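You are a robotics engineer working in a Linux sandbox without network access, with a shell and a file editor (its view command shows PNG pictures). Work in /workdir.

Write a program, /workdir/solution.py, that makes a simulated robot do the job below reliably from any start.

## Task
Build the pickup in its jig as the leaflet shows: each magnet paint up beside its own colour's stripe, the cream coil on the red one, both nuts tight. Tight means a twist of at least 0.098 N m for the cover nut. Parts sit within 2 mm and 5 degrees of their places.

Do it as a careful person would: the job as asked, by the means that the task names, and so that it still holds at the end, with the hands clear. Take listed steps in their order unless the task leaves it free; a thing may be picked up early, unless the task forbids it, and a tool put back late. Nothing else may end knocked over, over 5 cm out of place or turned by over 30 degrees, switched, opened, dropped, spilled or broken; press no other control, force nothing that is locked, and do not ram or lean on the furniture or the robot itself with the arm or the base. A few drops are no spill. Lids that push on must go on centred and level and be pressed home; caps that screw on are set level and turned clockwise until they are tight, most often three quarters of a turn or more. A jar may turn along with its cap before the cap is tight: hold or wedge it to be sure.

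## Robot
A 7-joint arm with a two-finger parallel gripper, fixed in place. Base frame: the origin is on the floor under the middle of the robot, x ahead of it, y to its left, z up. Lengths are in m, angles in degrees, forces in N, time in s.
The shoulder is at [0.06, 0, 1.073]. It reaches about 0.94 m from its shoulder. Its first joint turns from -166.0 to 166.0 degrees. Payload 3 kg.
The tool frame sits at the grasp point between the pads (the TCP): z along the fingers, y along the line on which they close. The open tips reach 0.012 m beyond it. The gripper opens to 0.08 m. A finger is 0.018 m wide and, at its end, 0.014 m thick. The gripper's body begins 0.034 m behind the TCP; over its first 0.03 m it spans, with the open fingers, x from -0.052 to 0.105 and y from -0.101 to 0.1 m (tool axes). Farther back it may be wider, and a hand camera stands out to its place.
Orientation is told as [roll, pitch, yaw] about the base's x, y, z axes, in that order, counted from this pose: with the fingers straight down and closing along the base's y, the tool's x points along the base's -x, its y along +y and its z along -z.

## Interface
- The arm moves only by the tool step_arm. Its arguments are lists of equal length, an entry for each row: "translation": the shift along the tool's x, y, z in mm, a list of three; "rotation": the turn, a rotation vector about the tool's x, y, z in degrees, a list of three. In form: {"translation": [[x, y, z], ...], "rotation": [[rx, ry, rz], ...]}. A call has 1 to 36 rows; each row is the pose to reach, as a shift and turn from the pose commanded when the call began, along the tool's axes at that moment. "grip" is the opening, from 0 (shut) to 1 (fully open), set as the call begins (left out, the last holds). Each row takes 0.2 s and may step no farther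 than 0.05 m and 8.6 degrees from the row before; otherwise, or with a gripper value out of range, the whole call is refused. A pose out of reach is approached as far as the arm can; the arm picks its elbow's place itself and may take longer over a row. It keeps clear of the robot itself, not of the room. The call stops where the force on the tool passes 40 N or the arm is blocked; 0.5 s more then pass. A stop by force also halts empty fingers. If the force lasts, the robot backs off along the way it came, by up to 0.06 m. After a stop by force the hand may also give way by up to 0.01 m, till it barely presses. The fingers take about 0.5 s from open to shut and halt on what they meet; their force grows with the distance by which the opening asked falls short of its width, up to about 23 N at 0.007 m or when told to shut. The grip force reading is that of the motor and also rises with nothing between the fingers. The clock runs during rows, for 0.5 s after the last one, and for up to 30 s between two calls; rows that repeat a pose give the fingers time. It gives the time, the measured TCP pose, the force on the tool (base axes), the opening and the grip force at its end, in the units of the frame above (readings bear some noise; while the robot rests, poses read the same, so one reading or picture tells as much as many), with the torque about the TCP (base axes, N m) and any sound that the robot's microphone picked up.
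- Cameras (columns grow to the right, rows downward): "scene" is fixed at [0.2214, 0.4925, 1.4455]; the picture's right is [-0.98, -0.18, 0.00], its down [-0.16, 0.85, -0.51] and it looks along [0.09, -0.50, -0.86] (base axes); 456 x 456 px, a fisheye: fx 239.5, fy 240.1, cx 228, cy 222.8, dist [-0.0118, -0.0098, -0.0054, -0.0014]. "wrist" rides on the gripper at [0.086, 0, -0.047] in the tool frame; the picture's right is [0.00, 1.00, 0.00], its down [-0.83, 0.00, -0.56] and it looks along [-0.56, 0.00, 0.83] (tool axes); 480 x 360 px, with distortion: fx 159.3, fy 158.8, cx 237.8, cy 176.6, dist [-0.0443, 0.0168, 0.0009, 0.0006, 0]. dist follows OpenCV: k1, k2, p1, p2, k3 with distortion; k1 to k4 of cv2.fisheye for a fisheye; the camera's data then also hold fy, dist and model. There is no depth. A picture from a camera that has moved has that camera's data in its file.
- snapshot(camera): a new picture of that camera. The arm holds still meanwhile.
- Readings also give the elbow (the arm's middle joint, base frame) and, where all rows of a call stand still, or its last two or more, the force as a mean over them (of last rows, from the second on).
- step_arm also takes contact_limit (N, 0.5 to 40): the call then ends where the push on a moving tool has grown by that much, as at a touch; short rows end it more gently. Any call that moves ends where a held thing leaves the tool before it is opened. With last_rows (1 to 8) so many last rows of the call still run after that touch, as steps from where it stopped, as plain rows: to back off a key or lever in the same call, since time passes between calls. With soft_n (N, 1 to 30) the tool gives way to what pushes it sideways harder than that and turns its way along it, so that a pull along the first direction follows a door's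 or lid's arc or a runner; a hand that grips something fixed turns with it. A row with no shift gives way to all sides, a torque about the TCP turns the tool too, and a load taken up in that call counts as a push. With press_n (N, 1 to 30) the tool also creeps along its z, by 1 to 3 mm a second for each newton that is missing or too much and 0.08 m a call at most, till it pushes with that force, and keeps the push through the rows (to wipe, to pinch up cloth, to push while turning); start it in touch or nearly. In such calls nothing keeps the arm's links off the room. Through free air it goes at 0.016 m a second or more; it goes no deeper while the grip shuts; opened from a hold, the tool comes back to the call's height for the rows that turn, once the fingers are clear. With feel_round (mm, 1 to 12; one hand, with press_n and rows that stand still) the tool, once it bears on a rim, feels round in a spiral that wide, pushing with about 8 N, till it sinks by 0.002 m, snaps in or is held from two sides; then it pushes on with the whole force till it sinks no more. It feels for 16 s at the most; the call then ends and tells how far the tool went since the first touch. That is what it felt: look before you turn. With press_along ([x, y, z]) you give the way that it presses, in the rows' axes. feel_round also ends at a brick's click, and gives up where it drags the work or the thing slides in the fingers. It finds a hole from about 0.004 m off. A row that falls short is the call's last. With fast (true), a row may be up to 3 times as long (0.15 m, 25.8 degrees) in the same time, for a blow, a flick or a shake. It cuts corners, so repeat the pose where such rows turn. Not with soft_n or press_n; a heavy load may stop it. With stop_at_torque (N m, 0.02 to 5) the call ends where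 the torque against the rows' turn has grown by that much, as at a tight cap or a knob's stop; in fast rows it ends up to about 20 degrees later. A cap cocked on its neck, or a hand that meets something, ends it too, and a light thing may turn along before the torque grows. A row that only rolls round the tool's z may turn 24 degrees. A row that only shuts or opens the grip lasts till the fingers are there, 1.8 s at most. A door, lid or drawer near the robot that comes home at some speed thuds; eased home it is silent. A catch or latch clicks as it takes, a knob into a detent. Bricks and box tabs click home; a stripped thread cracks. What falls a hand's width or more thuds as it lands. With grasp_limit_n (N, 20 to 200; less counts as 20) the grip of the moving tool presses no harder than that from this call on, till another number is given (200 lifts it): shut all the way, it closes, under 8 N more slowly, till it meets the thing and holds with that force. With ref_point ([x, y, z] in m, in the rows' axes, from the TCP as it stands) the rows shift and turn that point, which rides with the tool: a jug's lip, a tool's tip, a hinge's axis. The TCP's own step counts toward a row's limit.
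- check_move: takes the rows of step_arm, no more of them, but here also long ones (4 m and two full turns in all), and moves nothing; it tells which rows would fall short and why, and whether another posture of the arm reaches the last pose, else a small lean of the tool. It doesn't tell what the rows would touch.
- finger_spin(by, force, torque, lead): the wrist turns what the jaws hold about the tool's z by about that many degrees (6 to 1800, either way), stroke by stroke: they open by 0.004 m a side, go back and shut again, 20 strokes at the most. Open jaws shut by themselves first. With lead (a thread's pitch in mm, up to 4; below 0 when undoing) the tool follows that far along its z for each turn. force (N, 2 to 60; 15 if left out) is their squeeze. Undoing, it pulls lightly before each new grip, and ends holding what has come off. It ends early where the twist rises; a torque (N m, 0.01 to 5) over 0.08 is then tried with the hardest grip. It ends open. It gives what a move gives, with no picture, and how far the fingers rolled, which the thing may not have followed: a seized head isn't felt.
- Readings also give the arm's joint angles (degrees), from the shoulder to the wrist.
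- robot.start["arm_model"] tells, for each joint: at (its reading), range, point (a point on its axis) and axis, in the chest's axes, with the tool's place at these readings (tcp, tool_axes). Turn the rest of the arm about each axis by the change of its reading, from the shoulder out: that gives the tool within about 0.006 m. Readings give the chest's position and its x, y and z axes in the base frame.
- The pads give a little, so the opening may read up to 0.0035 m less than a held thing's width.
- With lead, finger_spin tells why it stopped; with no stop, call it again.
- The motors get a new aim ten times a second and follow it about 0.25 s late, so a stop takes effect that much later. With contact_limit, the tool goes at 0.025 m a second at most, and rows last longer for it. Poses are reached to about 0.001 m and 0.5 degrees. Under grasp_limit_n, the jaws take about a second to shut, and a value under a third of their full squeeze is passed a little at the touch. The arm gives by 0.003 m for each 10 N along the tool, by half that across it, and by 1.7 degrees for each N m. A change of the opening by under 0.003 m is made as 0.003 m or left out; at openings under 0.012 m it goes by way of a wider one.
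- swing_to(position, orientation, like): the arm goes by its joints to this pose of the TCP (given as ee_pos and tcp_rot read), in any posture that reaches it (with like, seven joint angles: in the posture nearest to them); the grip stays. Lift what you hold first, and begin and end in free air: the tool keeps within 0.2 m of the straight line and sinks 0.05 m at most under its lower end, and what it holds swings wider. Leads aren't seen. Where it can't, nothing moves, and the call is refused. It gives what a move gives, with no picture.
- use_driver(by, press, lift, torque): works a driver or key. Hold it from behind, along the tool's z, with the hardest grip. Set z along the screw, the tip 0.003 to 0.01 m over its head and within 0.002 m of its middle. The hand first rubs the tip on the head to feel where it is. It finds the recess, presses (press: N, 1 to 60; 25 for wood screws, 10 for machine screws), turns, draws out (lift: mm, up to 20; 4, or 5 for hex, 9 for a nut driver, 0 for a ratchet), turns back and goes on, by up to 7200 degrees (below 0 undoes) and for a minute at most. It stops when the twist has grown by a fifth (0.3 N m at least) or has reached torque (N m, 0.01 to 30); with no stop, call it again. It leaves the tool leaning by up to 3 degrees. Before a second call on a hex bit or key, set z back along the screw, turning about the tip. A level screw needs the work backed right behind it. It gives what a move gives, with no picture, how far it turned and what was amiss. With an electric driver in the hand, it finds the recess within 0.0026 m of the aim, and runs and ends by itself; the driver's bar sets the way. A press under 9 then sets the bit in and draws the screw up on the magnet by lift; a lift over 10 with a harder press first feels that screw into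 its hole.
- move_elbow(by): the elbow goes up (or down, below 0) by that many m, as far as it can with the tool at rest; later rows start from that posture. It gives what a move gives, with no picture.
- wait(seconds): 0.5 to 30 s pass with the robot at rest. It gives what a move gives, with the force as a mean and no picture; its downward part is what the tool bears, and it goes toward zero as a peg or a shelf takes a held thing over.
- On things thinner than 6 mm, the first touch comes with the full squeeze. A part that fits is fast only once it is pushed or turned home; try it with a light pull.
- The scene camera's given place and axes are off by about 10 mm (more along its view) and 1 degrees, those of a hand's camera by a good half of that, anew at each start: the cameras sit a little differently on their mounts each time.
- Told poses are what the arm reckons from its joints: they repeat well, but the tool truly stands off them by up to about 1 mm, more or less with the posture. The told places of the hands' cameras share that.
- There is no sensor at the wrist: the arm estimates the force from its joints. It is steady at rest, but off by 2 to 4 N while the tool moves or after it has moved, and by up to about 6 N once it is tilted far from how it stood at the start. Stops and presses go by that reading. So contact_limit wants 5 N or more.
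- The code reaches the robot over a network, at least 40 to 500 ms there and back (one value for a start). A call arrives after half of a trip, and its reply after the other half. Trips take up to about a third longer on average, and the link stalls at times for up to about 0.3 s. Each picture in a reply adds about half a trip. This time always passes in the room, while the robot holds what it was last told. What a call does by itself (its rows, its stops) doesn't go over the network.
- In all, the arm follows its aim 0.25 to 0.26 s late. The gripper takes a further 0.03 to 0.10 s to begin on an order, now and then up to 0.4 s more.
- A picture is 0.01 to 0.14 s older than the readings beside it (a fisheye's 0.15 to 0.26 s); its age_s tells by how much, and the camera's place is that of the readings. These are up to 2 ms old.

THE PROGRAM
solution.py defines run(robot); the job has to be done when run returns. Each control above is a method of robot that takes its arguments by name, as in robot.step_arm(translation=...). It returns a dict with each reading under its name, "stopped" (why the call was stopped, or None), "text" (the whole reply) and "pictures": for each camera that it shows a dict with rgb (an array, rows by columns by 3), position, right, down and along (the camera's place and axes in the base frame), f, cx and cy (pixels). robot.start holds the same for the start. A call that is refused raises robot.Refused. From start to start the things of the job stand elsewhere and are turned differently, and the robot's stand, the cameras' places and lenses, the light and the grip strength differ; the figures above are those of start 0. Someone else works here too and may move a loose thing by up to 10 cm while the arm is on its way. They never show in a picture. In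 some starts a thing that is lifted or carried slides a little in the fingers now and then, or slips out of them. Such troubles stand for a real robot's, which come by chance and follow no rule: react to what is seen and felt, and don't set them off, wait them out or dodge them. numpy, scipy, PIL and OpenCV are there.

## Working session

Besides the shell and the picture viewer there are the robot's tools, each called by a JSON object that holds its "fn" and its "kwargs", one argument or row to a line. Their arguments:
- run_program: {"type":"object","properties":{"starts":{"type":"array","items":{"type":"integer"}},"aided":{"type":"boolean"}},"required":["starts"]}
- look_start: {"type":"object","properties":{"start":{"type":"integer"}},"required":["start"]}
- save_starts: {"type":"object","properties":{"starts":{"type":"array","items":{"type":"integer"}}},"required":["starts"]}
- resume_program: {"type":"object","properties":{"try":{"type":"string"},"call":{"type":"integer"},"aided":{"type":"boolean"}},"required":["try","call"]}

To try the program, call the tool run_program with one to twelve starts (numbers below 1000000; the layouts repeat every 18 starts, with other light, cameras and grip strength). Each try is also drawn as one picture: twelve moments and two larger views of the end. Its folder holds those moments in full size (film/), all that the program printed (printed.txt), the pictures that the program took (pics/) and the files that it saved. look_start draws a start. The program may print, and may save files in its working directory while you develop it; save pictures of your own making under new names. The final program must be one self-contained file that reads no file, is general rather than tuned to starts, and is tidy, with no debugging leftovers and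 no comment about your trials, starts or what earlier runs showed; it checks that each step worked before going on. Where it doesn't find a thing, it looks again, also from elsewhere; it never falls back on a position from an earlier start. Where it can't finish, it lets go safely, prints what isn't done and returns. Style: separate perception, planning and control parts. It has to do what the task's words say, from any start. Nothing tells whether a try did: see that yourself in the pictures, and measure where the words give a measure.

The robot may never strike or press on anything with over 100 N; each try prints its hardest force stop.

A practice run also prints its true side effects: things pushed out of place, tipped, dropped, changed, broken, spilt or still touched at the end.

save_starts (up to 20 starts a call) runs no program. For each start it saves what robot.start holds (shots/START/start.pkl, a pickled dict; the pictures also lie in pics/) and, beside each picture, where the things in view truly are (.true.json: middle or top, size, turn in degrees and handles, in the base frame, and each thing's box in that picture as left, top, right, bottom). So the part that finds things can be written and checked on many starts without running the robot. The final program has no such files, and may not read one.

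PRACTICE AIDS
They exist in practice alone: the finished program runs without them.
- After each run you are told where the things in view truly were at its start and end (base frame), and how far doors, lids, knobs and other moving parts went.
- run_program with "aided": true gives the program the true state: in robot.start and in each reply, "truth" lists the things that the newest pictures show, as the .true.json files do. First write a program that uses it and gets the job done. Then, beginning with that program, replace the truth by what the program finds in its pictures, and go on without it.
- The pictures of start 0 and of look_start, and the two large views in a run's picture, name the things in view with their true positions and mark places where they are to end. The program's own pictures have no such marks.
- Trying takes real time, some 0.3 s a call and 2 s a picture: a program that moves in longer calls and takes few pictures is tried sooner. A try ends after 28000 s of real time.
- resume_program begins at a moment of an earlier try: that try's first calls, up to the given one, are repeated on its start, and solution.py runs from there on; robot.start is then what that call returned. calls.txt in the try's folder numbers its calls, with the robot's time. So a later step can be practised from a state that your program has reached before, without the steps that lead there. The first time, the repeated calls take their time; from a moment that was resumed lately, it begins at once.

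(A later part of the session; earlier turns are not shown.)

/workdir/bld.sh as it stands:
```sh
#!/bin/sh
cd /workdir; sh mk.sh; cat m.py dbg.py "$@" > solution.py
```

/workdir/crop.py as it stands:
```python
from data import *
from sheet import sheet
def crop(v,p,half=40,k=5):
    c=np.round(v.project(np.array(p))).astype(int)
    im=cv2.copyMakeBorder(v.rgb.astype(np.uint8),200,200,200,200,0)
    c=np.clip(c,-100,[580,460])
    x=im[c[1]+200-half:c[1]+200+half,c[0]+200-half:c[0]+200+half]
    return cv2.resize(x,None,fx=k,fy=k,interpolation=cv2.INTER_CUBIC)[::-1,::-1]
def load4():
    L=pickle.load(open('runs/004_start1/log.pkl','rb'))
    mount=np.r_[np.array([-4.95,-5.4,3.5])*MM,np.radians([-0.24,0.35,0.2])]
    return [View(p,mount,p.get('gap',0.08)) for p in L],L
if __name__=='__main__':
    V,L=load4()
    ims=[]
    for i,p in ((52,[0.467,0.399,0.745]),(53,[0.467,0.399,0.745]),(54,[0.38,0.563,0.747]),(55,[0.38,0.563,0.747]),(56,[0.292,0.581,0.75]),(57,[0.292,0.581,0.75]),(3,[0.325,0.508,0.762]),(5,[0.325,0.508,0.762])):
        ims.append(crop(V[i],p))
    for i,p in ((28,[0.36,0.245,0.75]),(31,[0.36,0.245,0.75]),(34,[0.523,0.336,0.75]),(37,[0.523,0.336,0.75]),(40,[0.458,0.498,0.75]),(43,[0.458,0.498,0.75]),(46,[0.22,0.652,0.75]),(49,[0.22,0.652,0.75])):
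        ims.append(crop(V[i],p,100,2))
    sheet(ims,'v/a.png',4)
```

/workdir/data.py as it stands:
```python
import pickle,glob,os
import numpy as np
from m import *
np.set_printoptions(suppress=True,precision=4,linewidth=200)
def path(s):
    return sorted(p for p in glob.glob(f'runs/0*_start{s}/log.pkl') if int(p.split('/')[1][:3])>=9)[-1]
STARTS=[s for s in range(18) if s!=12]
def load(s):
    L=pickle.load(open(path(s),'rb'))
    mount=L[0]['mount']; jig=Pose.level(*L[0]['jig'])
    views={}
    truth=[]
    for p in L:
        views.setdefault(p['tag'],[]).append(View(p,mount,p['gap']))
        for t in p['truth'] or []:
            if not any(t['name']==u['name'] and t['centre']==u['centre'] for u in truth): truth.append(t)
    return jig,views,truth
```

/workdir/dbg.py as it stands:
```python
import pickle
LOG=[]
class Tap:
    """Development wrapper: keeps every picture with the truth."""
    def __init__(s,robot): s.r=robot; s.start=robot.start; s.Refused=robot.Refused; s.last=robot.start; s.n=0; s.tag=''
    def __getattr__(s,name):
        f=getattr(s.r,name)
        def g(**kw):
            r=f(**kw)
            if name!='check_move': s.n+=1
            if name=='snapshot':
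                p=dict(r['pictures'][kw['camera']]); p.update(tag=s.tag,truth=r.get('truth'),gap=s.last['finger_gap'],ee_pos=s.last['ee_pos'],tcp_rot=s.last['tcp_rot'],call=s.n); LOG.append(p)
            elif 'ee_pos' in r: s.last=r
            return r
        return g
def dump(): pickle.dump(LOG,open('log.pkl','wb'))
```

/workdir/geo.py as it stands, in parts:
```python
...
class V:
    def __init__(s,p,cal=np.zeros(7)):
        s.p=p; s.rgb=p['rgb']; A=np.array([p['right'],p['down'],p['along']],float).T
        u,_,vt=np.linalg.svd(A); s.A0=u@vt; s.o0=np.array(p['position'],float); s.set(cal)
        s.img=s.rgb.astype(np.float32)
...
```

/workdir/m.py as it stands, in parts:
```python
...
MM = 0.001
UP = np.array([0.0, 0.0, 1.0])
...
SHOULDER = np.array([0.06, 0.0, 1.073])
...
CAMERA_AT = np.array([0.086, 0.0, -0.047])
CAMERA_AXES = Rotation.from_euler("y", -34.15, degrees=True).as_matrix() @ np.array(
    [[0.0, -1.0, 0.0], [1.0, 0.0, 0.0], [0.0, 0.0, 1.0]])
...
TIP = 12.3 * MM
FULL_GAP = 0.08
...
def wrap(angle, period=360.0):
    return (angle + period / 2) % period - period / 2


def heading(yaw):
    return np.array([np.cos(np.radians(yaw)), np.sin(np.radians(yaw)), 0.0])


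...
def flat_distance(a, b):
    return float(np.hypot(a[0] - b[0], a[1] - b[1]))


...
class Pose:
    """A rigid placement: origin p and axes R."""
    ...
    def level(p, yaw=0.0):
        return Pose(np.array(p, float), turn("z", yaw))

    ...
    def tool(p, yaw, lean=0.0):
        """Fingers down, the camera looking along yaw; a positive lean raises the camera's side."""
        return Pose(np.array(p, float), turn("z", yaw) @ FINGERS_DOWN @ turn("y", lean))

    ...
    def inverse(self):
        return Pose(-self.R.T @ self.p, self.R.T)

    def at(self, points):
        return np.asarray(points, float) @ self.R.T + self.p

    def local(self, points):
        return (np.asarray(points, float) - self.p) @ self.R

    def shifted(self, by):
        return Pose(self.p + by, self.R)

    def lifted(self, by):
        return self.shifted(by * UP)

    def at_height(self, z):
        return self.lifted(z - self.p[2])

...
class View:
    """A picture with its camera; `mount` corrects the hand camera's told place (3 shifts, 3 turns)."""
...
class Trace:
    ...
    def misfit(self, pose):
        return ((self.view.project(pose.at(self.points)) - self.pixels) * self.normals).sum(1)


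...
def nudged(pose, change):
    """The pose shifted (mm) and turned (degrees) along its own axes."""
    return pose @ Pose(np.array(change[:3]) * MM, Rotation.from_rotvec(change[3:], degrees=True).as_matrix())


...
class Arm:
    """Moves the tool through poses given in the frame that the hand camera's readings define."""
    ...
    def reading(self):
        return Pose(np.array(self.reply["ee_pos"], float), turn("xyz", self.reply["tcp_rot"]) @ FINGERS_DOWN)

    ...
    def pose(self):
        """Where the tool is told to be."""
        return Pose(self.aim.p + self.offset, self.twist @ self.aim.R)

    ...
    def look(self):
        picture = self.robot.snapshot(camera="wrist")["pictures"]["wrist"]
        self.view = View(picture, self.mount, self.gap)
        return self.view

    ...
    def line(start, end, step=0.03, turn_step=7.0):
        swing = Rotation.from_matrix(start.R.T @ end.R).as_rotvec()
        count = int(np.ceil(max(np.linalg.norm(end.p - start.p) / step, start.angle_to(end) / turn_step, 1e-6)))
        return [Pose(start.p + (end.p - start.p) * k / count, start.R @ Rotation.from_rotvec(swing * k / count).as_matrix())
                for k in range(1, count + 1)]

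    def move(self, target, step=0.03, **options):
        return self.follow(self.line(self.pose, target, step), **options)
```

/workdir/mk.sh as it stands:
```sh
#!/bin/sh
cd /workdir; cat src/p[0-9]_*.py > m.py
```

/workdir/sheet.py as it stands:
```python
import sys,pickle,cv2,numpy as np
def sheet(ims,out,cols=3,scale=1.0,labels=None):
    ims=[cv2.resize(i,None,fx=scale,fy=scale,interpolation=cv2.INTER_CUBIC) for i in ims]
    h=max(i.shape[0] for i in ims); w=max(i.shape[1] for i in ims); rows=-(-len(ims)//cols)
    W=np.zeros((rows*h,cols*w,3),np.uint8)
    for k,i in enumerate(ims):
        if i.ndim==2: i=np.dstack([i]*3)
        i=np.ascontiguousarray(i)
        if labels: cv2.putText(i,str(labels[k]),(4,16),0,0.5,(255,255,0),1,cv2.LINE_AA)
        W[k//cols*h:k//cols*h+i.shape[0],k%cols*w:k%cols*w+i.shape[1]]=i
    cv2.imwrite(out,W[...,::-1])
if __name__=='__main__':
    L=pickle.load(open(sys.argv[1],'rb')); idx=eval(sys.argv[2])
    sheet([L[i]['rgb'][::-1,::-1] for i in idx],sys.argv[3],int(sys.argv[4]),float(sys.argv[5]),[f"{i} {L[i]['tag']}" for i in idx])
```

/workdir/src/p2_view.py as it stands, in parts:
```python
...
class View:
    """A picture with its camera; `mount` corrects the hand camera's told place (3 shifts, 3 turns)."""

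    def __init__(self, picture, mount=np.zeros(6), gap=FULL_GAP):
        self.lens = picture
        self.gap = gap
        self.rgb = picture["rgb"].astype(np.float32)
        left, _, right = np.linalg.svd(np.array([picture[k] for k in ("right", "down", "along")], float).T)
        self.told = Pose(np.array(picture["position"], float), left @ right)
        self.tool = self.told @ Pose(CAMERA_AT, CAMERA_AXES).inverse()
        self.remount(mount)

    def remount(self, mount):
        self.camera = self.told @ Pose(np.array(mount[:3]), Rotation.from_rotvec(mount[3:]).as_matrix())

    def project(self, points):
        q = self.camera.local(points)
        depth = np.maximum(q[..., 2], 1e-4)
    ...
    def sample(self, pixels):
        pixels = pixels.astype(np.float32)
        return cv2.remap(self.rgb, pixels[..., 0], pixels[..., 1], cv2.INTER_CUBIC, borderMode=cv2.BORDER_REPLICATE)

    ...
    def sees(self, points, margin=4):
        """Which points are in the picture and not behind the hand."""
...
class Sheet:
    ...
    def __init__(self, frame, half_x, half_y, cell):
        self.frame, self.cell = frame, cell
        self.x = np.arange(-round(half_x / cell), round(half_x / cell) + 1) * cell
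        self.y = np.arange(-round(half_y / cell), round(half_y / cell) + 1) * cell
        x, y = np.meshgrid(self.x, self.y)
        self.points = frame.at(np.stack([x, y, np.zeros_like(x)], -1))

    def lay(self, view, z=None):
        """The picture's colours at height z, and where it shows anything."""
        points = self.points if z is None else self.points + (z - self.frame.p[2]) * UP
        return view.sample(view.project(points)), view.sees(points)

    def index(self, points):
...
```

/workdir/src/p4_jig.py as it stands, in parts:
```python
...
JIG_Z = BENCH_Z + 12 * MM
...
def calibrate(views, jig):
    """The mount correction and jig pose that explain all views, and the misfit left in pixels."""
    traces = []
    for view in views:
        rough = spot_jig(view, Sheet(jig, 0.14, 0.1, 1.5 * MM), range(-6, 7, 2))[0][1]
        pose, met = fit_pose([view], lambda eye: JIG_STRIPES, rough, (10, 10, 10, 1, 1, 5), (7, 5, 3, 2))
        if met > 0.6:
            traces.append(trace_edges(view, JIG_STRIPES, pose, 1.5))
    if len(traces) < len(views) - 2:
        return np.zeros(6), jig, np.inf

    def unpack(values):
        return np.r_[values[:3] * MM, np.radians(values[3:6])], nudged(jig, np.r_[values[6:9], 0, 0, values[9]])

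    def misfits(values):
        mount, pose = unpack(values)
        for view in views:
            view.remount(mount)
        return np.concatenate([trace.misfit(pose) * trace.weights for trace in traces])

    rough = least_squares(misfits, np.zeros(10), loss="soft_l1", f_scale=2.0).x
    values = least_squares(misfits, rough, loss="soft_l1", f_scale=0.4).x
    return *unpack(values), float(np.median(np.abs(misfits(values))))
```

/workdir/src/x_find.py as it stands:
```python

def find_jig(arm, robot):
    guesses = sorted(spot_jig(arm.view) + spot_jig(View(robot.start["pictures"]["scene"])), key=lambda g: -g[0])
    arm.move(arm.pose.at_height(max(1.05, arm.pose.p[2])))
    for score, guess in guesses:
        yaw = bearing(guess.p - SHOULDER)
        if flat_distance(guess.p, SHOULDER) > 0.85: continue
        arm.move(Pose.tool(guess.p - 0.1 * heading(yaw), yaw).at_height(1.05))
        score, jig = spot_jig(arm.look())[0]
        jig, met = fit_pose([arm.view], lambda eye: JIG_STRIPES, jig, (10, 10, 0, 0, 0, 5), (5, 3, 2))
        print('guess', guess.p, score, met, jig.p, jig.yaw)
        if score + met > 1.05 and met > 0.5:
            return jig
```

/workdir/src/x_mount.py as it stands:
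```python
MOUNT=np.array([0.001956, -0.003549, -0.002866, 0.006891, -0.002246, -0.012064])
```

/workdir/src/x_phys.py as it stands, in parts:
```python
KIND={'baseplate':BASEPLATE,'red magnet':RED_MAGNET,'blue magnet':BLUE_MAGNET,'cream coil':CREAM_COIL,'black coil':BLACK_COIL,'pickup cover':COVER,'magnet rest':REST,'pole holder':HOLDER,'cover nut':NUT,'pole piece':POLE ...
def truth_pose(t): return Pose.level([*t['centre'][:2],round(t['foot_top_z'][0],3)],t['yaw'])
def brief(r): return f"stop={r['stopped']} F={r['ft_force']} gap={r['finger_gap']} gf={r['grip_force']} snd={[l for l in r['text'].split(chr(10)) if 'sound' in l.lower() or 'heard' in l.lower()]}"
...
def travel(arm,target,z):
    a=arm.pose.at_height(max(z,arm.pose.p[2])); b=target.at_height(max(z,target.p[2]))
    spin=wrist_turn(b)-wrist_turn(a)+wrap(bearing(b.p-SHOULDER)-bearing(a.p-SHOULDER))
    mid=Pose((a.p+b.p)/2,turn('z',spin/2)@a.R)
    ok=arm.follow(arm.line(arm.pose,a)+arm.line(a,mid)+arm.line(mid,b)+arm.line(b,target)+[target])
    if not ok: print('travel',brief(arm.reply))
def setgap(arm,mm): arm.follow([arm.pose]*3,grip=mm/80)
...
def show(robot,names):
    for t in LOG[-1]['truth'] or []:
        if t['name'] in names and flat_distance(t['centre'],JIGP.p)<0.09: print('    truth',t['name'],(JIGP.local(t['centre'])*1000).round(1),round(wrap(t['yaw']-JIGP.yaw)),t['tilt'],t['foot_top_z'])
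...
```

View /workdir/v/a.png

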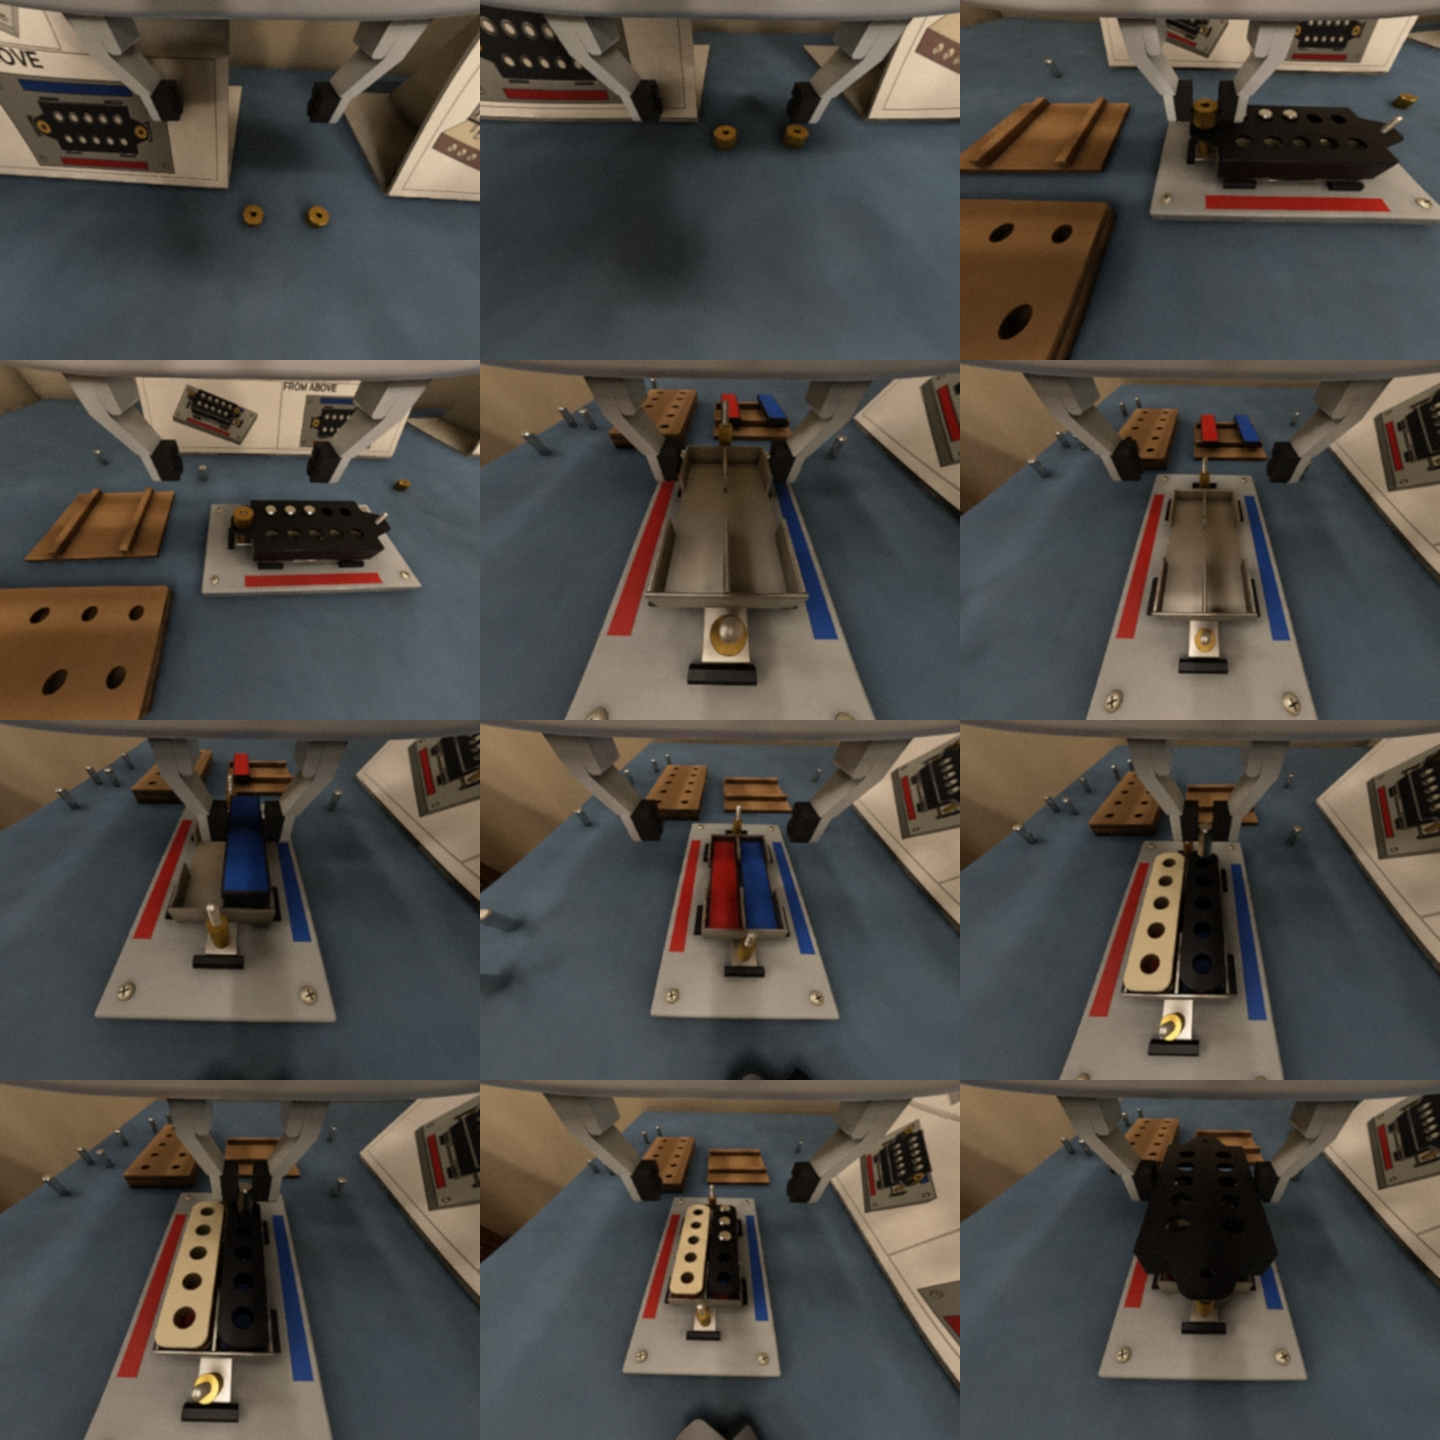

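```bash
cd /workdir && tail -3 runs/017_start0/calls.txt; python - <<'E'
import pickle
L=pickle.load(open('/workdir/runs/017_start0/log.pkl','rb'))
print([t for t in L[-1]['truth'] if 'nut' in t['name'] or 'leaf' in t['name']])
s=pickle.load(open('/workdir/shots/0/start.pkl','rb')); print(s['arm_model']['range'])
E
cat > src/x_t.py <<'E'
def check(arm,robot,poses):
    aims=[Pose(p.p-arm.offset,p.R) for p in poses]; rows=[arm.aim.inverse()@a for a in aims]
    return robot.check_move(translation=[(r.p/MM).tolist() for r in rows],rotation=[Rotation.from_matrix(r.R).as_rotvec(degrees=True).tolist() for r in rows])
def run(robot):
    global JIGP
    np.set_printoptions(suppress=True, precision=4, linewidth=200)
    robot = Tap(robot); arm = Arm(robot)
    arm.mount=MOUNT; JIGP=jig=Pose.level([0.4242,0.4735,0.7525],-44.5)
    try:
        t=Pose.tool([0.3808,0.5163,0.7937],45.5)
        setgap(arm,26); travel(arm,t,0.82)
        for tq in (0.13,0.16,0.2,0.25,0.32,0.4,0.6):
            r=robot.finger_spin(by=120,force=15,torque=tq,lead=0.7); arm.reply=r; arm.aim=arm.reading()
            print(tq,r['text'].split('\n')[-3:],r['stopped'],[k for k in r if k not in robot.start]); arm.look(); show(None,['cover nut'])
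        arm.move(arm.pose.lifted(0.05))
        rest=Pose.level([0.302,0.640,0.74],-43)
        g=Pose.tool(rest.at([0.029,0,0.008+TIP]),47)
        travel(arm,g.lifted(0.03),0.83); setgap(arm,24); arm.move(g,step=0.005,contact_limit=8); setgap(arm,0); print(brief(arm.reply))
        arm.move(g.shifted(0.02*heading(47)),step=0.004,contact_limit=15); print(brief(arm.reply)); arm.look(); print([t for t in LOG[-1]['truth'] if 'rest' in t['name']])
        setgap(arm,24); arm.move(arm.pose.lifted(0.1))
        for x in (-0.3,-0.15,0.07,0.25):
            for yaw,lean in ((0,68),(180,-62)):
                top=Pose.tool(jig.at([x,-0.205,0.12]),45.5+yaw)
                travel(arm,top,0.87)
                end=Pose.tool(jig.at([x,-0.205,0.005]),45.5+yaw,lean)
                r=check(arm,robot,arm.line(top,end.at_height(0.83),0.05,8)+arm.line(end.at_height(0.83),end))
                print(x,yaw,lean,round(flat_distance(end.p,SHOULDER),2),r['text'][:330].replace('\n',' | '),[k for k in r])
    finally: dump()
E
sh bld.sh src/x_find.py src/x_phys.py src/x_mount.py src/x_t.py
```

```text
307 646.5 s step_arm
308 648.4 s step_arm
309 648.8 s snapshot
[{'name': 'cover nut', 'centre': [0.619, 0.417, 0.745], 'size': [0.015, 0.015, 0.011], 'yaw': -136.0, 'tilt': 0, 'foot_top_z': [0.74, 0.751]}, {'name': 'cover nut', 'centre': [0.38, 0.515, 0.783], 'size': [0.015, 0.015, 0.011], 'yaw': 165.0, 'tilt': 0, 'foot_top_z': [0.777, 0.788]}, {'name': 'pickup leaflet', 'centre': [0.625, 0.668, 0.873], 'size': [0.42, 0.193, 0.265], 'yaw': -45.0, 'tilt': 0, 'foot_top_z': [0.74, 1.005]}]
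[[-164.0, 164.0], [-99.0, 99.0], [-164.0, 164.0], [6.0, 174.0], [-164.0, 164.0], [-33.0, 179.0], [-209.0, 119.0]]
```

{"fn": "resume_program", "kwargs": {
  "try": "017_start0",
  "call": 309,
  "aided": true
}}

```text
start 0: the program ran to its end; ended at 649 s after 42 calls; force stops 1, the hardest at 40 N; side effects: none; picture: runs/018_start0/film.png
truly, at the start (base frame, m): baseplate middle [0.312, 0.402, 0.758], turned 144.0 degrees; red magnet middle [0.283, 0.62, 0.757], turned -43.0 degrees; cream coil middle [0.411, 0.239, 0.747], turned 138.0 degrees; blue magnet middle [0.32, 0.66, 0.757], turned -43.0 degrees; black coil middle [0.494, 0.247, 0.747], turned 145.0 degrees; pole piece middle [0.211, 0.412, 0.75], turned -146.0 degrees; pole piece middle [0.178, 0.473, 0.75], turned 177.0 degrees; pole piece middle [0.153, 0.457, 0.75], turned -82.0 degrees; pole piece middle [0.1, 0.58, 0.75], turned 120.0 degrees; pole piece middle [0.119, 0.517, 0.75], turned 156.0 degrees; pole piece middle [0.343, 0.776, 0.75], turned 97.0 degrees; pole piece middle [0.091, 0.618, 0.75], turned 150.0 degrees; pickup cover middle [0.572, 0.374, 0.748], turned -9.0 degrees; pole holder middle [0.218, 0.557, 0.748], turned -45.0 degrees
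truly, at the end (base frame, m): pole piece middle [0.343, 0.776, 0.75], turned 97.0 degrees; pickup cover middle [0.423, 0.473, 0.769], turned 135.0 degrees; burnt valve middle [0.658, 0.209, 0.786], turned -45.0 degrees; valve holder middle [0.658, 0.209, 0.75], turned -41.0 degrees; cage nut middle [0.734, 0.11, 0.905], turned -45.0 degrees; rectifier valve middle [0.761, 0.083, 0.843], turned -45.0 degrees; valve cage middle [0.8, 0.044, 0.864], turned -45.0 degrees; amplifier chassis middle [0.828, 0.071, 0.826], turned -45.0 degrees
 'strokes: 0', 'stopped: the jaws are shut, and hold nothing'] the jaws are shut, and hold nothing ['mean force', 'fingers rolled', 'strokes']
    truth cover nut [-26.6 -71.7  -7.5] 154 0 [0.74, 0.751]
0.2 ['fingers rolled: 0.0', 'strokes: 0', 'stopped: the jaws are shut, and hold nothing'] the jaws are shut, and hold nothing ['mean force', 'fingers rolled', 'strokes']
    truth cover nut [-26.6 -71.7  -7.5] 154 0 [0.74, 0.751]
0.25 ['fingers rolled: 0.0', 'strokes: 0', 'stopped: the jaws are shut, and hold nothing'] the jaws are shut, and hold nothing ['mean force', 'fingers rolled', 'strokes']
    truth cover nut [-26.6 -71.7  -7.5] 154 0 [0.74, 0.751]
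0.32 ['fingers rolled: 0.0', 'strokes: 0', 'stopped: the jaws are shut, and hold nothing'] the jaws are shut, and hold nothing ['mean force', 'fingers rolled', 'strokes']
    truth cover nut [-26.6 -71.7  -7.5] 154 0 [0.74, 0.751]
0.4 ['fingers rolled: 0.0', 'strokes: 0', 'stopped: the jaws are shut, and hold nothing'] the jaws are shut, and hold nothing ['mean force', 'fingers rolled', 'strokes']
    truth cover nut [-26.6 -71.7  -7.5] 154 0 [0.74, 0.751]
0.6 ['fingers rolled: 0.0', 'strokes: 0', 'stopped: the jaws are shut, and hold nothing'] the jaws are shut, and hold nothing ['mean force', 'fingers rolled', 'strokes']
    truth cover nut [-26.6 -71.7  -7.5] 154 0 [0.74, 0.751]
travel stop=None F=[-0.7, 0.0, 0.8] gap=0.0 gf=16.7 snd=[]
stop=None F=[-0.1, 0.9, 1.6] gap=0.0 gf=18.6 snd=[]
stop=None F=[-1.0, -0.9, 1.8] gap=0.0 gf=18.0 snd=[]
[{'name': 'magnet rest', 'centre': [0.296, 0.679, 0.747], 'size': [0.12, 0.096, 0.014], 'yaw': -50.0, 'tilt': 0, 'foot_top_z': [0.74, 0.754]}]
-0.3 0 68 0.54 every row is in reach ['stopped', 'text', 'every row is in reach', 'truth', 'pictures']
-0.3 180 -62 0.54 every row is in reach ['stopped', 'text', 'every row is in reach', 'truth', 'pictures']
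-0.15 0 68 0.45 every row is in reach ['stopped', 'text', 'every row is in reach', 'truth', 'pictures']
-0.15 180 -62 0.45 every row is in reach ['stopped', 'text', 'every row is in reach', 'truth', 'pictures']
0.07 0 68 0.39 every row is in reach ['stopped', 'text', 'every row is in reach', 'truth', 'pictures']
0.07 180 -62 0.39 every row is in reach ['stopped', 'text', 'every row is in reach', 'truth', 'pictures']
0.25 0 68 0.43 every row is in reach ['stopped', 'text', 'every row is in reach', 'truth', 'pictures']
0.25 180 -62 0.43 every row is in reach ['stopped', 'text', 'every row is in reach', 'truth', 'pictures']
```

```bash
cd /workdir && cut -c1-420 runs/018_start0/printed.txt | head -22
```

```text
travel stop=None F=[-0.7, 0.1, 0.9] gap=0.0264 gf=0.1 snd=[]
0.13 ['fingers rolled: 0.0', 'strokes: 0', 'stopped: the jaws are shut, and hold nothing'] the jaws are shut, and hold nothing ['mean force', 'fingers rolled', 'strokes']
    truth cover nut [-26.6 -71.7  -7.5] 154 0 [0.74, 0.751]
0.16 ['fingers rolled: 0.0', 'strokes: 0', 'stopped: the jaws are shut, and hold nothing'] the jaws are shut, and hold nothing ['mean force', 'fingers rolled', 'strokes']
    truth cover nut [-26.6 -71.7  -7.5] 154 0 [0.74, 0.751]
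0.2 ['fingers rolled: 0.0', 'strokes: 0', 'stopped: the jaws are shut, and hold nothing'] the jaws are shut, and hold nothing ['mean force', 'fingers rolled', 'strokes']
    truth cover nut [-26.6 -71.7  -7.5] 154 0 [0.74, 0.751]
0.25 ['fingers rolled: 0.0', 'strokes: 0', 'stopped: the jaws are shut, and hold nothing'] the jaws are shut, and hold nothing ['mean force', 'fingers rolled', 'strokes']
    truth cover nut [-26.6 -71.7  -7.5] 154 0 [0.74, 0.751]
0.32 ['fingers rolled: 0.0', 'strokes: 0', 'stopped: the jaws are shut, and hold nothing'] the jaws are shut, and hold nothing ['mean force', 'fingers rolled', 'strokes']
    truth cover nut [-26.6 -71.7  -7.5] 154 0 [0.74, 0.751]
0.4 ['fingers rolled: 0.0', 'strokes: 0', 'stopped: the jaws are shut, and hold nothing'] the jaws are shut, and hold nothing ['mean force', 'fingers rolled', 'strokes']
    truth cover nut [-26.6 -71.7  -7.5] 154 0 [0.74, 0.751]
0.6 ['fingers rolled: 0.0', 'strokes: 0', 'stopped: the jaws are shut, and hold nothing'] the jaws are shut, and hold nothing ['mean force', 'fingers rolled', 'strokes']
    truth cover nut [-26.6 -71.7  -7.5] 154 0 [0.74, 0.751]
travel stop=None F=[-0.7, 0.0, 0.8] gap=0.0 gf=16.7 snd=[]
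stop=None F=[-0.1, 0.9, 1.6] gap=0.0 gf=18.6 snd=[]
stop=None F=[-1.0, -0.9, 1.8] gap=0.0 gf=18.0 snd=[]
[{'name': 'magnet rest', 'centre': [0.296, 0.679, 0.747], 'size': [0.12, 0.096, 0.014], 'yaw': -50.0, 'tilt': 0, 'foot_top_z': [0.74, 0.754]}]
-0.3 0 68 0.54 every row is in reach ['stopped', 'text', 'every row is in reach', 'truth', 'pictures']
-0.3 180 -62 0.54 every row is in reach ['stopped', 'text', 'every row is in reach', 'truth', 'pictures']
-0.15 0 68 0.45 every row is in reach ['stopped', 'text', 'every row is in reach', 'truth', 'pictures']
```

```bash
cd /workdir; sed -n '250,262p;300,325p' runs/018_start0/calls.txt | tr '\n' ';'; echo; sed -n '250,262p;300,325p' runs/017_start0/calls.txt | tr '\n' ';'; echo; python - <<'E'
from crop import *
L=pickle.load(open('runs/018_start0/log.pkl','rb'))
for i in (0,-1):
    print(View(L[i]).tool.p,[(t['name'],t['centre'],t['yaw']) for t in L[i]['truth'] if t['name'] in('cover nut','magnet rest','pickup cover','pickup leaflet')])
sheet([p['rgb'][::-1,::-1] for p in [L[0],L[-1]]],'v/a.png',2)
E
```

```text
250 414.9 s snapshot;251 418.3 s step_arm;252 418.8 s snapshot;253 420.7 s step_arm;254 422.4 s step_arm;255 424.3 s step_arm;256 424.9 s snapshot;257 425.5 s snapshot;258 430.1 s step_arm;259 431.7 s step_arm;260 432.1 s snapshot;261 434.2 s step_arm;262 434.7 s snapshot;300 530.7 s snapshot;301 533.4 s finger_spin;302 533.9 s snapshot;303 536.6 s finger_spin;304 537.2 s snapshot;305 540.0 s finger_spin;306 540.5 s snapshot;307 541.9 s step_arm;308 543.9 s step_arm;309 544.4 s snapshot;310 546.4 s step_arm;311 547.6 s step_arm;312 550.4 s finger_spin;313 550.9 s snapshot;314 553.6 s finger_spin;315 554.0 s snapshot;316 556.7 s finger_spin;317 557.2 s snapshot;318 559.9 s finger_spin;319 560.4 s snapshot;320 563.1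 s finger_spin;321 563.5 s snapshot;322 566.2 s finger_spin;323 566.7 s snapshot;324 569.4 s finger_spin;325 569.8 s snapshot;
250 414.9 s snapshot;251 418.3 s step_arm;252 418.8 s snapshot;253 420.7 s step_arm;254 422.4 s step_arm;255 424.3 s step_arm;256 424.9 s snapshot;257 425.5 s snapshot;258 430.1 s step_arm;259 431.7 s step_arm;260 432.1 s snapshot;261 434.2 s step_arm;262 434.7 s snapshot;300 494.4 s snapshot;301 541.6 s finger_spin;302 542.1 s snapshot;303 590.0 s finger_spin;304 590.6 s snapshot;305 644.4 s finger_spin;306 645.0 s snapshot;307 646.5 s step_arm;308 648.4 s step_arm;309 648.8 s snapshot;
[0.2518 0.4051 0.7586] [('cover nut', [0.355, 0.441, 0.745], 109.0), ('magnet rest', [0.302, 0.64, 0.747], -43.0)]
[0.3372 0.6347 0.76  ] [('magnet rest', [0.296, 0.679, 0.747], -50.0), ('pickup leaflet', [0.625, 0.668, 0.873], -45.0)]
```

View /workdir/v/a.png

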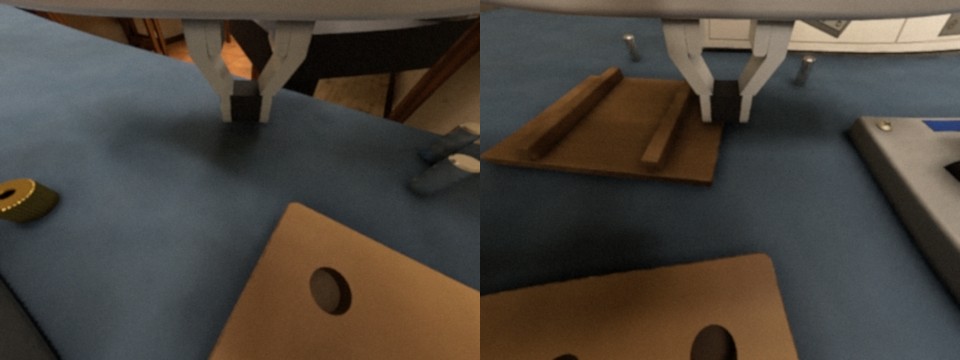

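```bash
cd /workdir && python - <<'E'
s=open('src/p2_view.py').read()
s=s.replace('''    """A picture with its camera; `mount` corrects the hand camera's told place (3 shifts, 3 turns)."""

    def __init__(self, picture, mount=np.zeros(6), gap=FULL_GAP):''','''    """A picture with its camera; `mount` corrects the told place (3 shifts, 3 turns, the arm's height)."""

    def __init__(self, picture, mount=np.zeros(7), gap=FULL_GAP):''')
s=s.replace('''        self.tool = self.told @ Pose(CAMERA_AT, CAMERA_AXES).inverse()
        self.remount(mount)

    def remount(self, mount):
        self.camera = self.told @ Pose(np.array(mount[:3]), Rotation.from_rotvec(mount[3:]).as_matrix())
''','''        self.remount(mount)

    def remount(self, mount):
        told = self.told.lifted(mount[6])
        self.tool = told @ Pose(CAMERA_AT, CAMERA_AXES).inverse()
        self.camera = told @ Pose(np.array(mount[:3]), Rotation.from_rotvec(mount[3:6]).as_matrix())
''')
s=s.replace('''        self.x = np.arange(-round(half_x / cell), round(half_x / cell) + 1) * cell
        self.y = np.arange(-round(half_y / cell), round(half_y / cell) + 1) * cell
''','''        self.x, self.y = (np.arange(-count, count + 1) * cell
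                          for count in (2 * round(half_x / cell / 2), 2 * round(half_y / cell / 2)))
''')
s=s.replace('''        points = self.points if z is None else self.points + (z - self.frame.p[2]) * UP
        return view.sample(view.project(points)), view.sees(points)
''','''        knots = self.points[::4, ::4] + (0 if z is None else z - self.frame.p[2]) * UP
        coarse = np.dstack([view.project(knots), view.sees(knots)]).astype(np.float32)
        fine = cv2.warpAffine(coarse, 4 * np.eye(2, 3), (len(self.x), len(self.y)))
        return view.sample(fine[..., :2]), fine[..., 2] > 0.6
''')
open('src/p2_view.py','w').write(s)
s=open('src/p4_jig.py').read()
s=s.replace('return np.zeros(6), jig, np.inf','return np.zeros(7), jig, np.inf')
s=s.replace('''        return np.r_[values[:3] * MM, np.radians(values[3:6])], nudged(jig, np.r_[values[6:9], 0, 0, values[9]])
''','''        return (np.r_[values[:3] * MM, np.radians(values[3:6]), values[6] * MM],
                nudged(jig.at_height(JIG_Z), np.r_[values[7:9], 0, 0, 0, values[9]]))
''')
s=s.replace("return np.concatenate([trace.misfit(pose) * trace.weights for trace in traces])","return np.concatenate([trace.misfit(pose) * trace.weights for trace in traces] + [[1.5 * values[6]]])")
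open('src/p4_jig.py','w').write(s)
s=open('src/p7_arm.py').read().replace('np.zeros(6)','np.zeros(7)'); open('src/p7_arm.py','w').write(s)
E
sh mk.sh; cat > recal.py <<'E'
from data import *
out={}
for s in STARTS:
    L=pickle.load(open(path(s),'rb'))
    vs=[View(p) for p in L if p['tag']=='cal']
    mount,jig,mis=calibrate(vs,Pose.level(*L[0]['jig']))
    out[s]=(mount,jig.p,jig.yaw)
    T=[t for p in L for t in p['truth']]
    lf=[t for t in T if t['name']=='pickup leaflet'][0]
    print(s,(mount[:3]*1000).round(1),np.degrees(mount[3:6]).round(2),round(mount[6]*1000,2),jig.p[:2],round(jig.yaw,2),round(mis,2),'leaflet',jig.local(lf['centre'])[:2].round(3),round(wrap(lf['yaw']-jig.yaw)))
pickle.dump(out,open('cal.pkl','wb'))
E
python recal.py; sed -i "s/mount=L\[0\]\['mount'\]; jig=Pose.level(\*L\[0\]\['jig'\])/mount,jp,jy=pickle.load(open('cal.pkl','rb'))[s]; jig=Pose.level(jp,jy)/" data.py; sed -i 's/0.35,0.2\])\]/0.35,0.2]),0]/' crop.py
```

```text
Traceback (most recent call last):
  File "/workdir/recal.py", line 6, in <module>
    mount,jig,mis=calibrate(vs,Pose.level(*L[0]['jig']))
                                           ~~~~^^^^^^^
KeyError: 'jig'
```

```bash
cd /workdir && sed -i "s/if int(p.split('\/')\[1\]\[:3\])>=9/if int(p.split('\/')[1][:3]) in (9,10)/" data.py && python recal.py
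```

```text
0 [ 1.8 -3.6 -2.8] [ 0.4  -0.06 -0.79] -0.4 [0.4242 0.4735] -44.61 0.22 leaflet [0.001 0.269] -3
1 [-5.1 -5.4  3.8] [-0.24  0.46  0.01] -0.08 [0.3522 0.4739] -44.87 0.1 leaflet [-0.072  0.284] -8
2 [ -2.1 -10.8   5.1] [-0.3   0.25 -0.5 ] -0.7 [0.5656 0.2605] -44.84 0.3 leaflet [-0.057  0.298] 1
3 [ 1.3  0.3 -3.2] [-0.71  0.53  0.17] 0.19 [0.7324 0.1841] -89.35 0.18 leaflet [0.07  0.302] -5
4 [1.2 6.3 3.4] [-0.87  0.2  -0.3 ] 1.3 [0.386  0.5781] -44.93 0.29 leaflet [0.09  0.312] -6
5 [ 0.7 -1.2  2.3] [-0.59  0.59 -0.52] 0.01 [0.6335 0.2866] -89.77 0.18 leaflet [0.096 0.295] -11
6 [ 1.8 -3.   6. ] [0.22 0.09 0.06] 0.39 [0.4936 0.4021] -45.05 0.12 leaflet [0.052 0.31 ] -4
7 [0.7 4.  7.5] [-0.42  0.12  0.66] 0.18 [0.3533 0.5424] -45.09 0.09 leaflet [-0.106  0.297] 11
8 [-6.7  6.  -1.1] [-0.34 -0.25  0.48] 0.79 [0.5655 0.3308] -44.85 0.23 leaflet [-0.111  0.303] -1
9 [ 0.6  2.5 -5. ] [-0.7   0.59 -0.23] -0.0 [0.3854 0.5801] -44.13 0.27 leaflet [0.005 0.307] 4
10 [-5.2  0.8  3. ] [-0.33  0.34  0.28] 0.68 [0.5825 0.2853] -90.09 0.14 leaflet [-0.01   0.319] -8
11 [-4.1  2.3  5.4] [-0.27 -0.07 -0.8 ] 0.55 [0.4948 0.4711] -44.67 0.13 leaflet [0.068 0.303] 8
13 [ 6.3 -4.9 -3.6] [ 0.76  0.29 -0.22] 0.0 [0.4941 0.3304] -44.85 0.21 leaflet [0.121 0.264] -2
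14 [0.5 0.  9.7] [-0.01  0.07  0.34] 1.14 [0.682  0.2844] -89.85 0.16 leaflet [0.008 0.268] 1
15 [1.8 0.5 1.1] [-0.28  0.72 -0.12] 1.21 [0.4939 0.4011] -45.19 0.3 leaflet [-0.094  0.316] -6
16 [ 0.7 -1.3  0.4] [ 0.01 -0.36 -0.14] -0.19 [0.3892 0.5779] -45.12 0.11 leaflet [0.057 0.306] 11
17 [-0.4  2.3  2.6] [-0.49 -0.51 -0.07] -0.37 [0.4941 0.3311] -45.09 0.11 leaflet [0.008 0.331] -4
```

```bash
cd /workdir && python - <<'E'
from data import *
out={}
for s in STARTS:
    L=pickle.load(open(path(s),'rb'))
    vs=[View(p) for p in L if p['tag']=='cal']; sv=[View(p) for p in L if p['tag']=='survey']
    mount,jig,mis=calibrate(vs+[sv[4],sv[7]],Pose.level(*L[0]['jig']))
    out[s]=(mount,jig.p,jig.yaw)
    print(s,(mount[:3]*1000).round(1),np.degrees(mount[3:6]).round(2),round(mount[6]*1000,2),jig.p[:2],round(wrap(jig.yaw,45),2),round(mis,2))
pickle.dump(out,open('cal.pkl','wb'))
E
```

```text
0 [ 2.  -3.7 -2.8] [ 0.37 -0.19 -0.58] -0.36 [0.4242 0.4735] 0.12 0.24
1 [-5.  -5.4  3.7] [-0.24  0.38  0.13] -0.07 [0.3522 0.4739] -0.02 0.11
2 [ -2.  -10.3   5.2] [-0.15  0.16 -0.24] -0.78 [0.5657 0.2606] -0.1 0.32
3 [ 2.   0.3 -3.3] [-0.71  0.1   0.77] 0.2 [0.7324 0.1839] -0.11 0.16
4 [1.2 6.2 3.4] [-0.88  0.13 -0.12] 1.31 [0.386 0.578] -0.13 0.3
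5 [ 1.  -1.3  2.3] [-0.6   0.44 -0.37] 0.03 [0.6335 0.2866] 0.02 0.19
6 [ 1.9 -3.   6. ] [0.22 0.05 0.06] 0.4 [0.4936 0.4021] -0.07 0.12
7 [0.8 4.  7.5] [-0.43  0.11  0.57] 0.19 [0.3533 0.5424] -0.01 0.09
8 [-6.7  6.1 -1.1] [-0.32 -0.31  0.71] 0.78 [0.5655 0.3308] -0.09 0.25
9 [ 0.9  2.3 -5.1] [-0.77  0.23  0.44] 0.03 [0.3858 0.5798] 0.1 0.29
10 [-5.3  0.8  3. ] [-0.33  0.35  0.3 ] 0.69 [0.5825 0.2853] -0.1 0.15
11 [-4.   2.3  5.4] [-0.27 -0.24 -0.47] 0.57 [0.4949 0.471 ] -0.04 0.14
13 [ 6.5 -5.5 -3.6] [ 0.57  0.17 -0.13] 0.2 [0.4941 0.3304] 0.01 0.21
14 [ 0.4 -0.1  9.7] [-0.03  0.07  0.47] 1.16 [0.682  0.2844] 0.02 0.18
15 [2.  0.5 1.1] [-0.29  0.66 -0.24] 1.23 [0.4939 0.4011] -0.12 0.32
16 [ 0.7 -1.4  0.4] [-0.02 -0.34 -0.16] -0.17 [0.3892 0.5779] -0.09 0.12
17 [-0.5  2.2  2.6] [-0.51 -0.51 -0.02] -0.35 [0.4941 0.3311] -0.13 0.11
```

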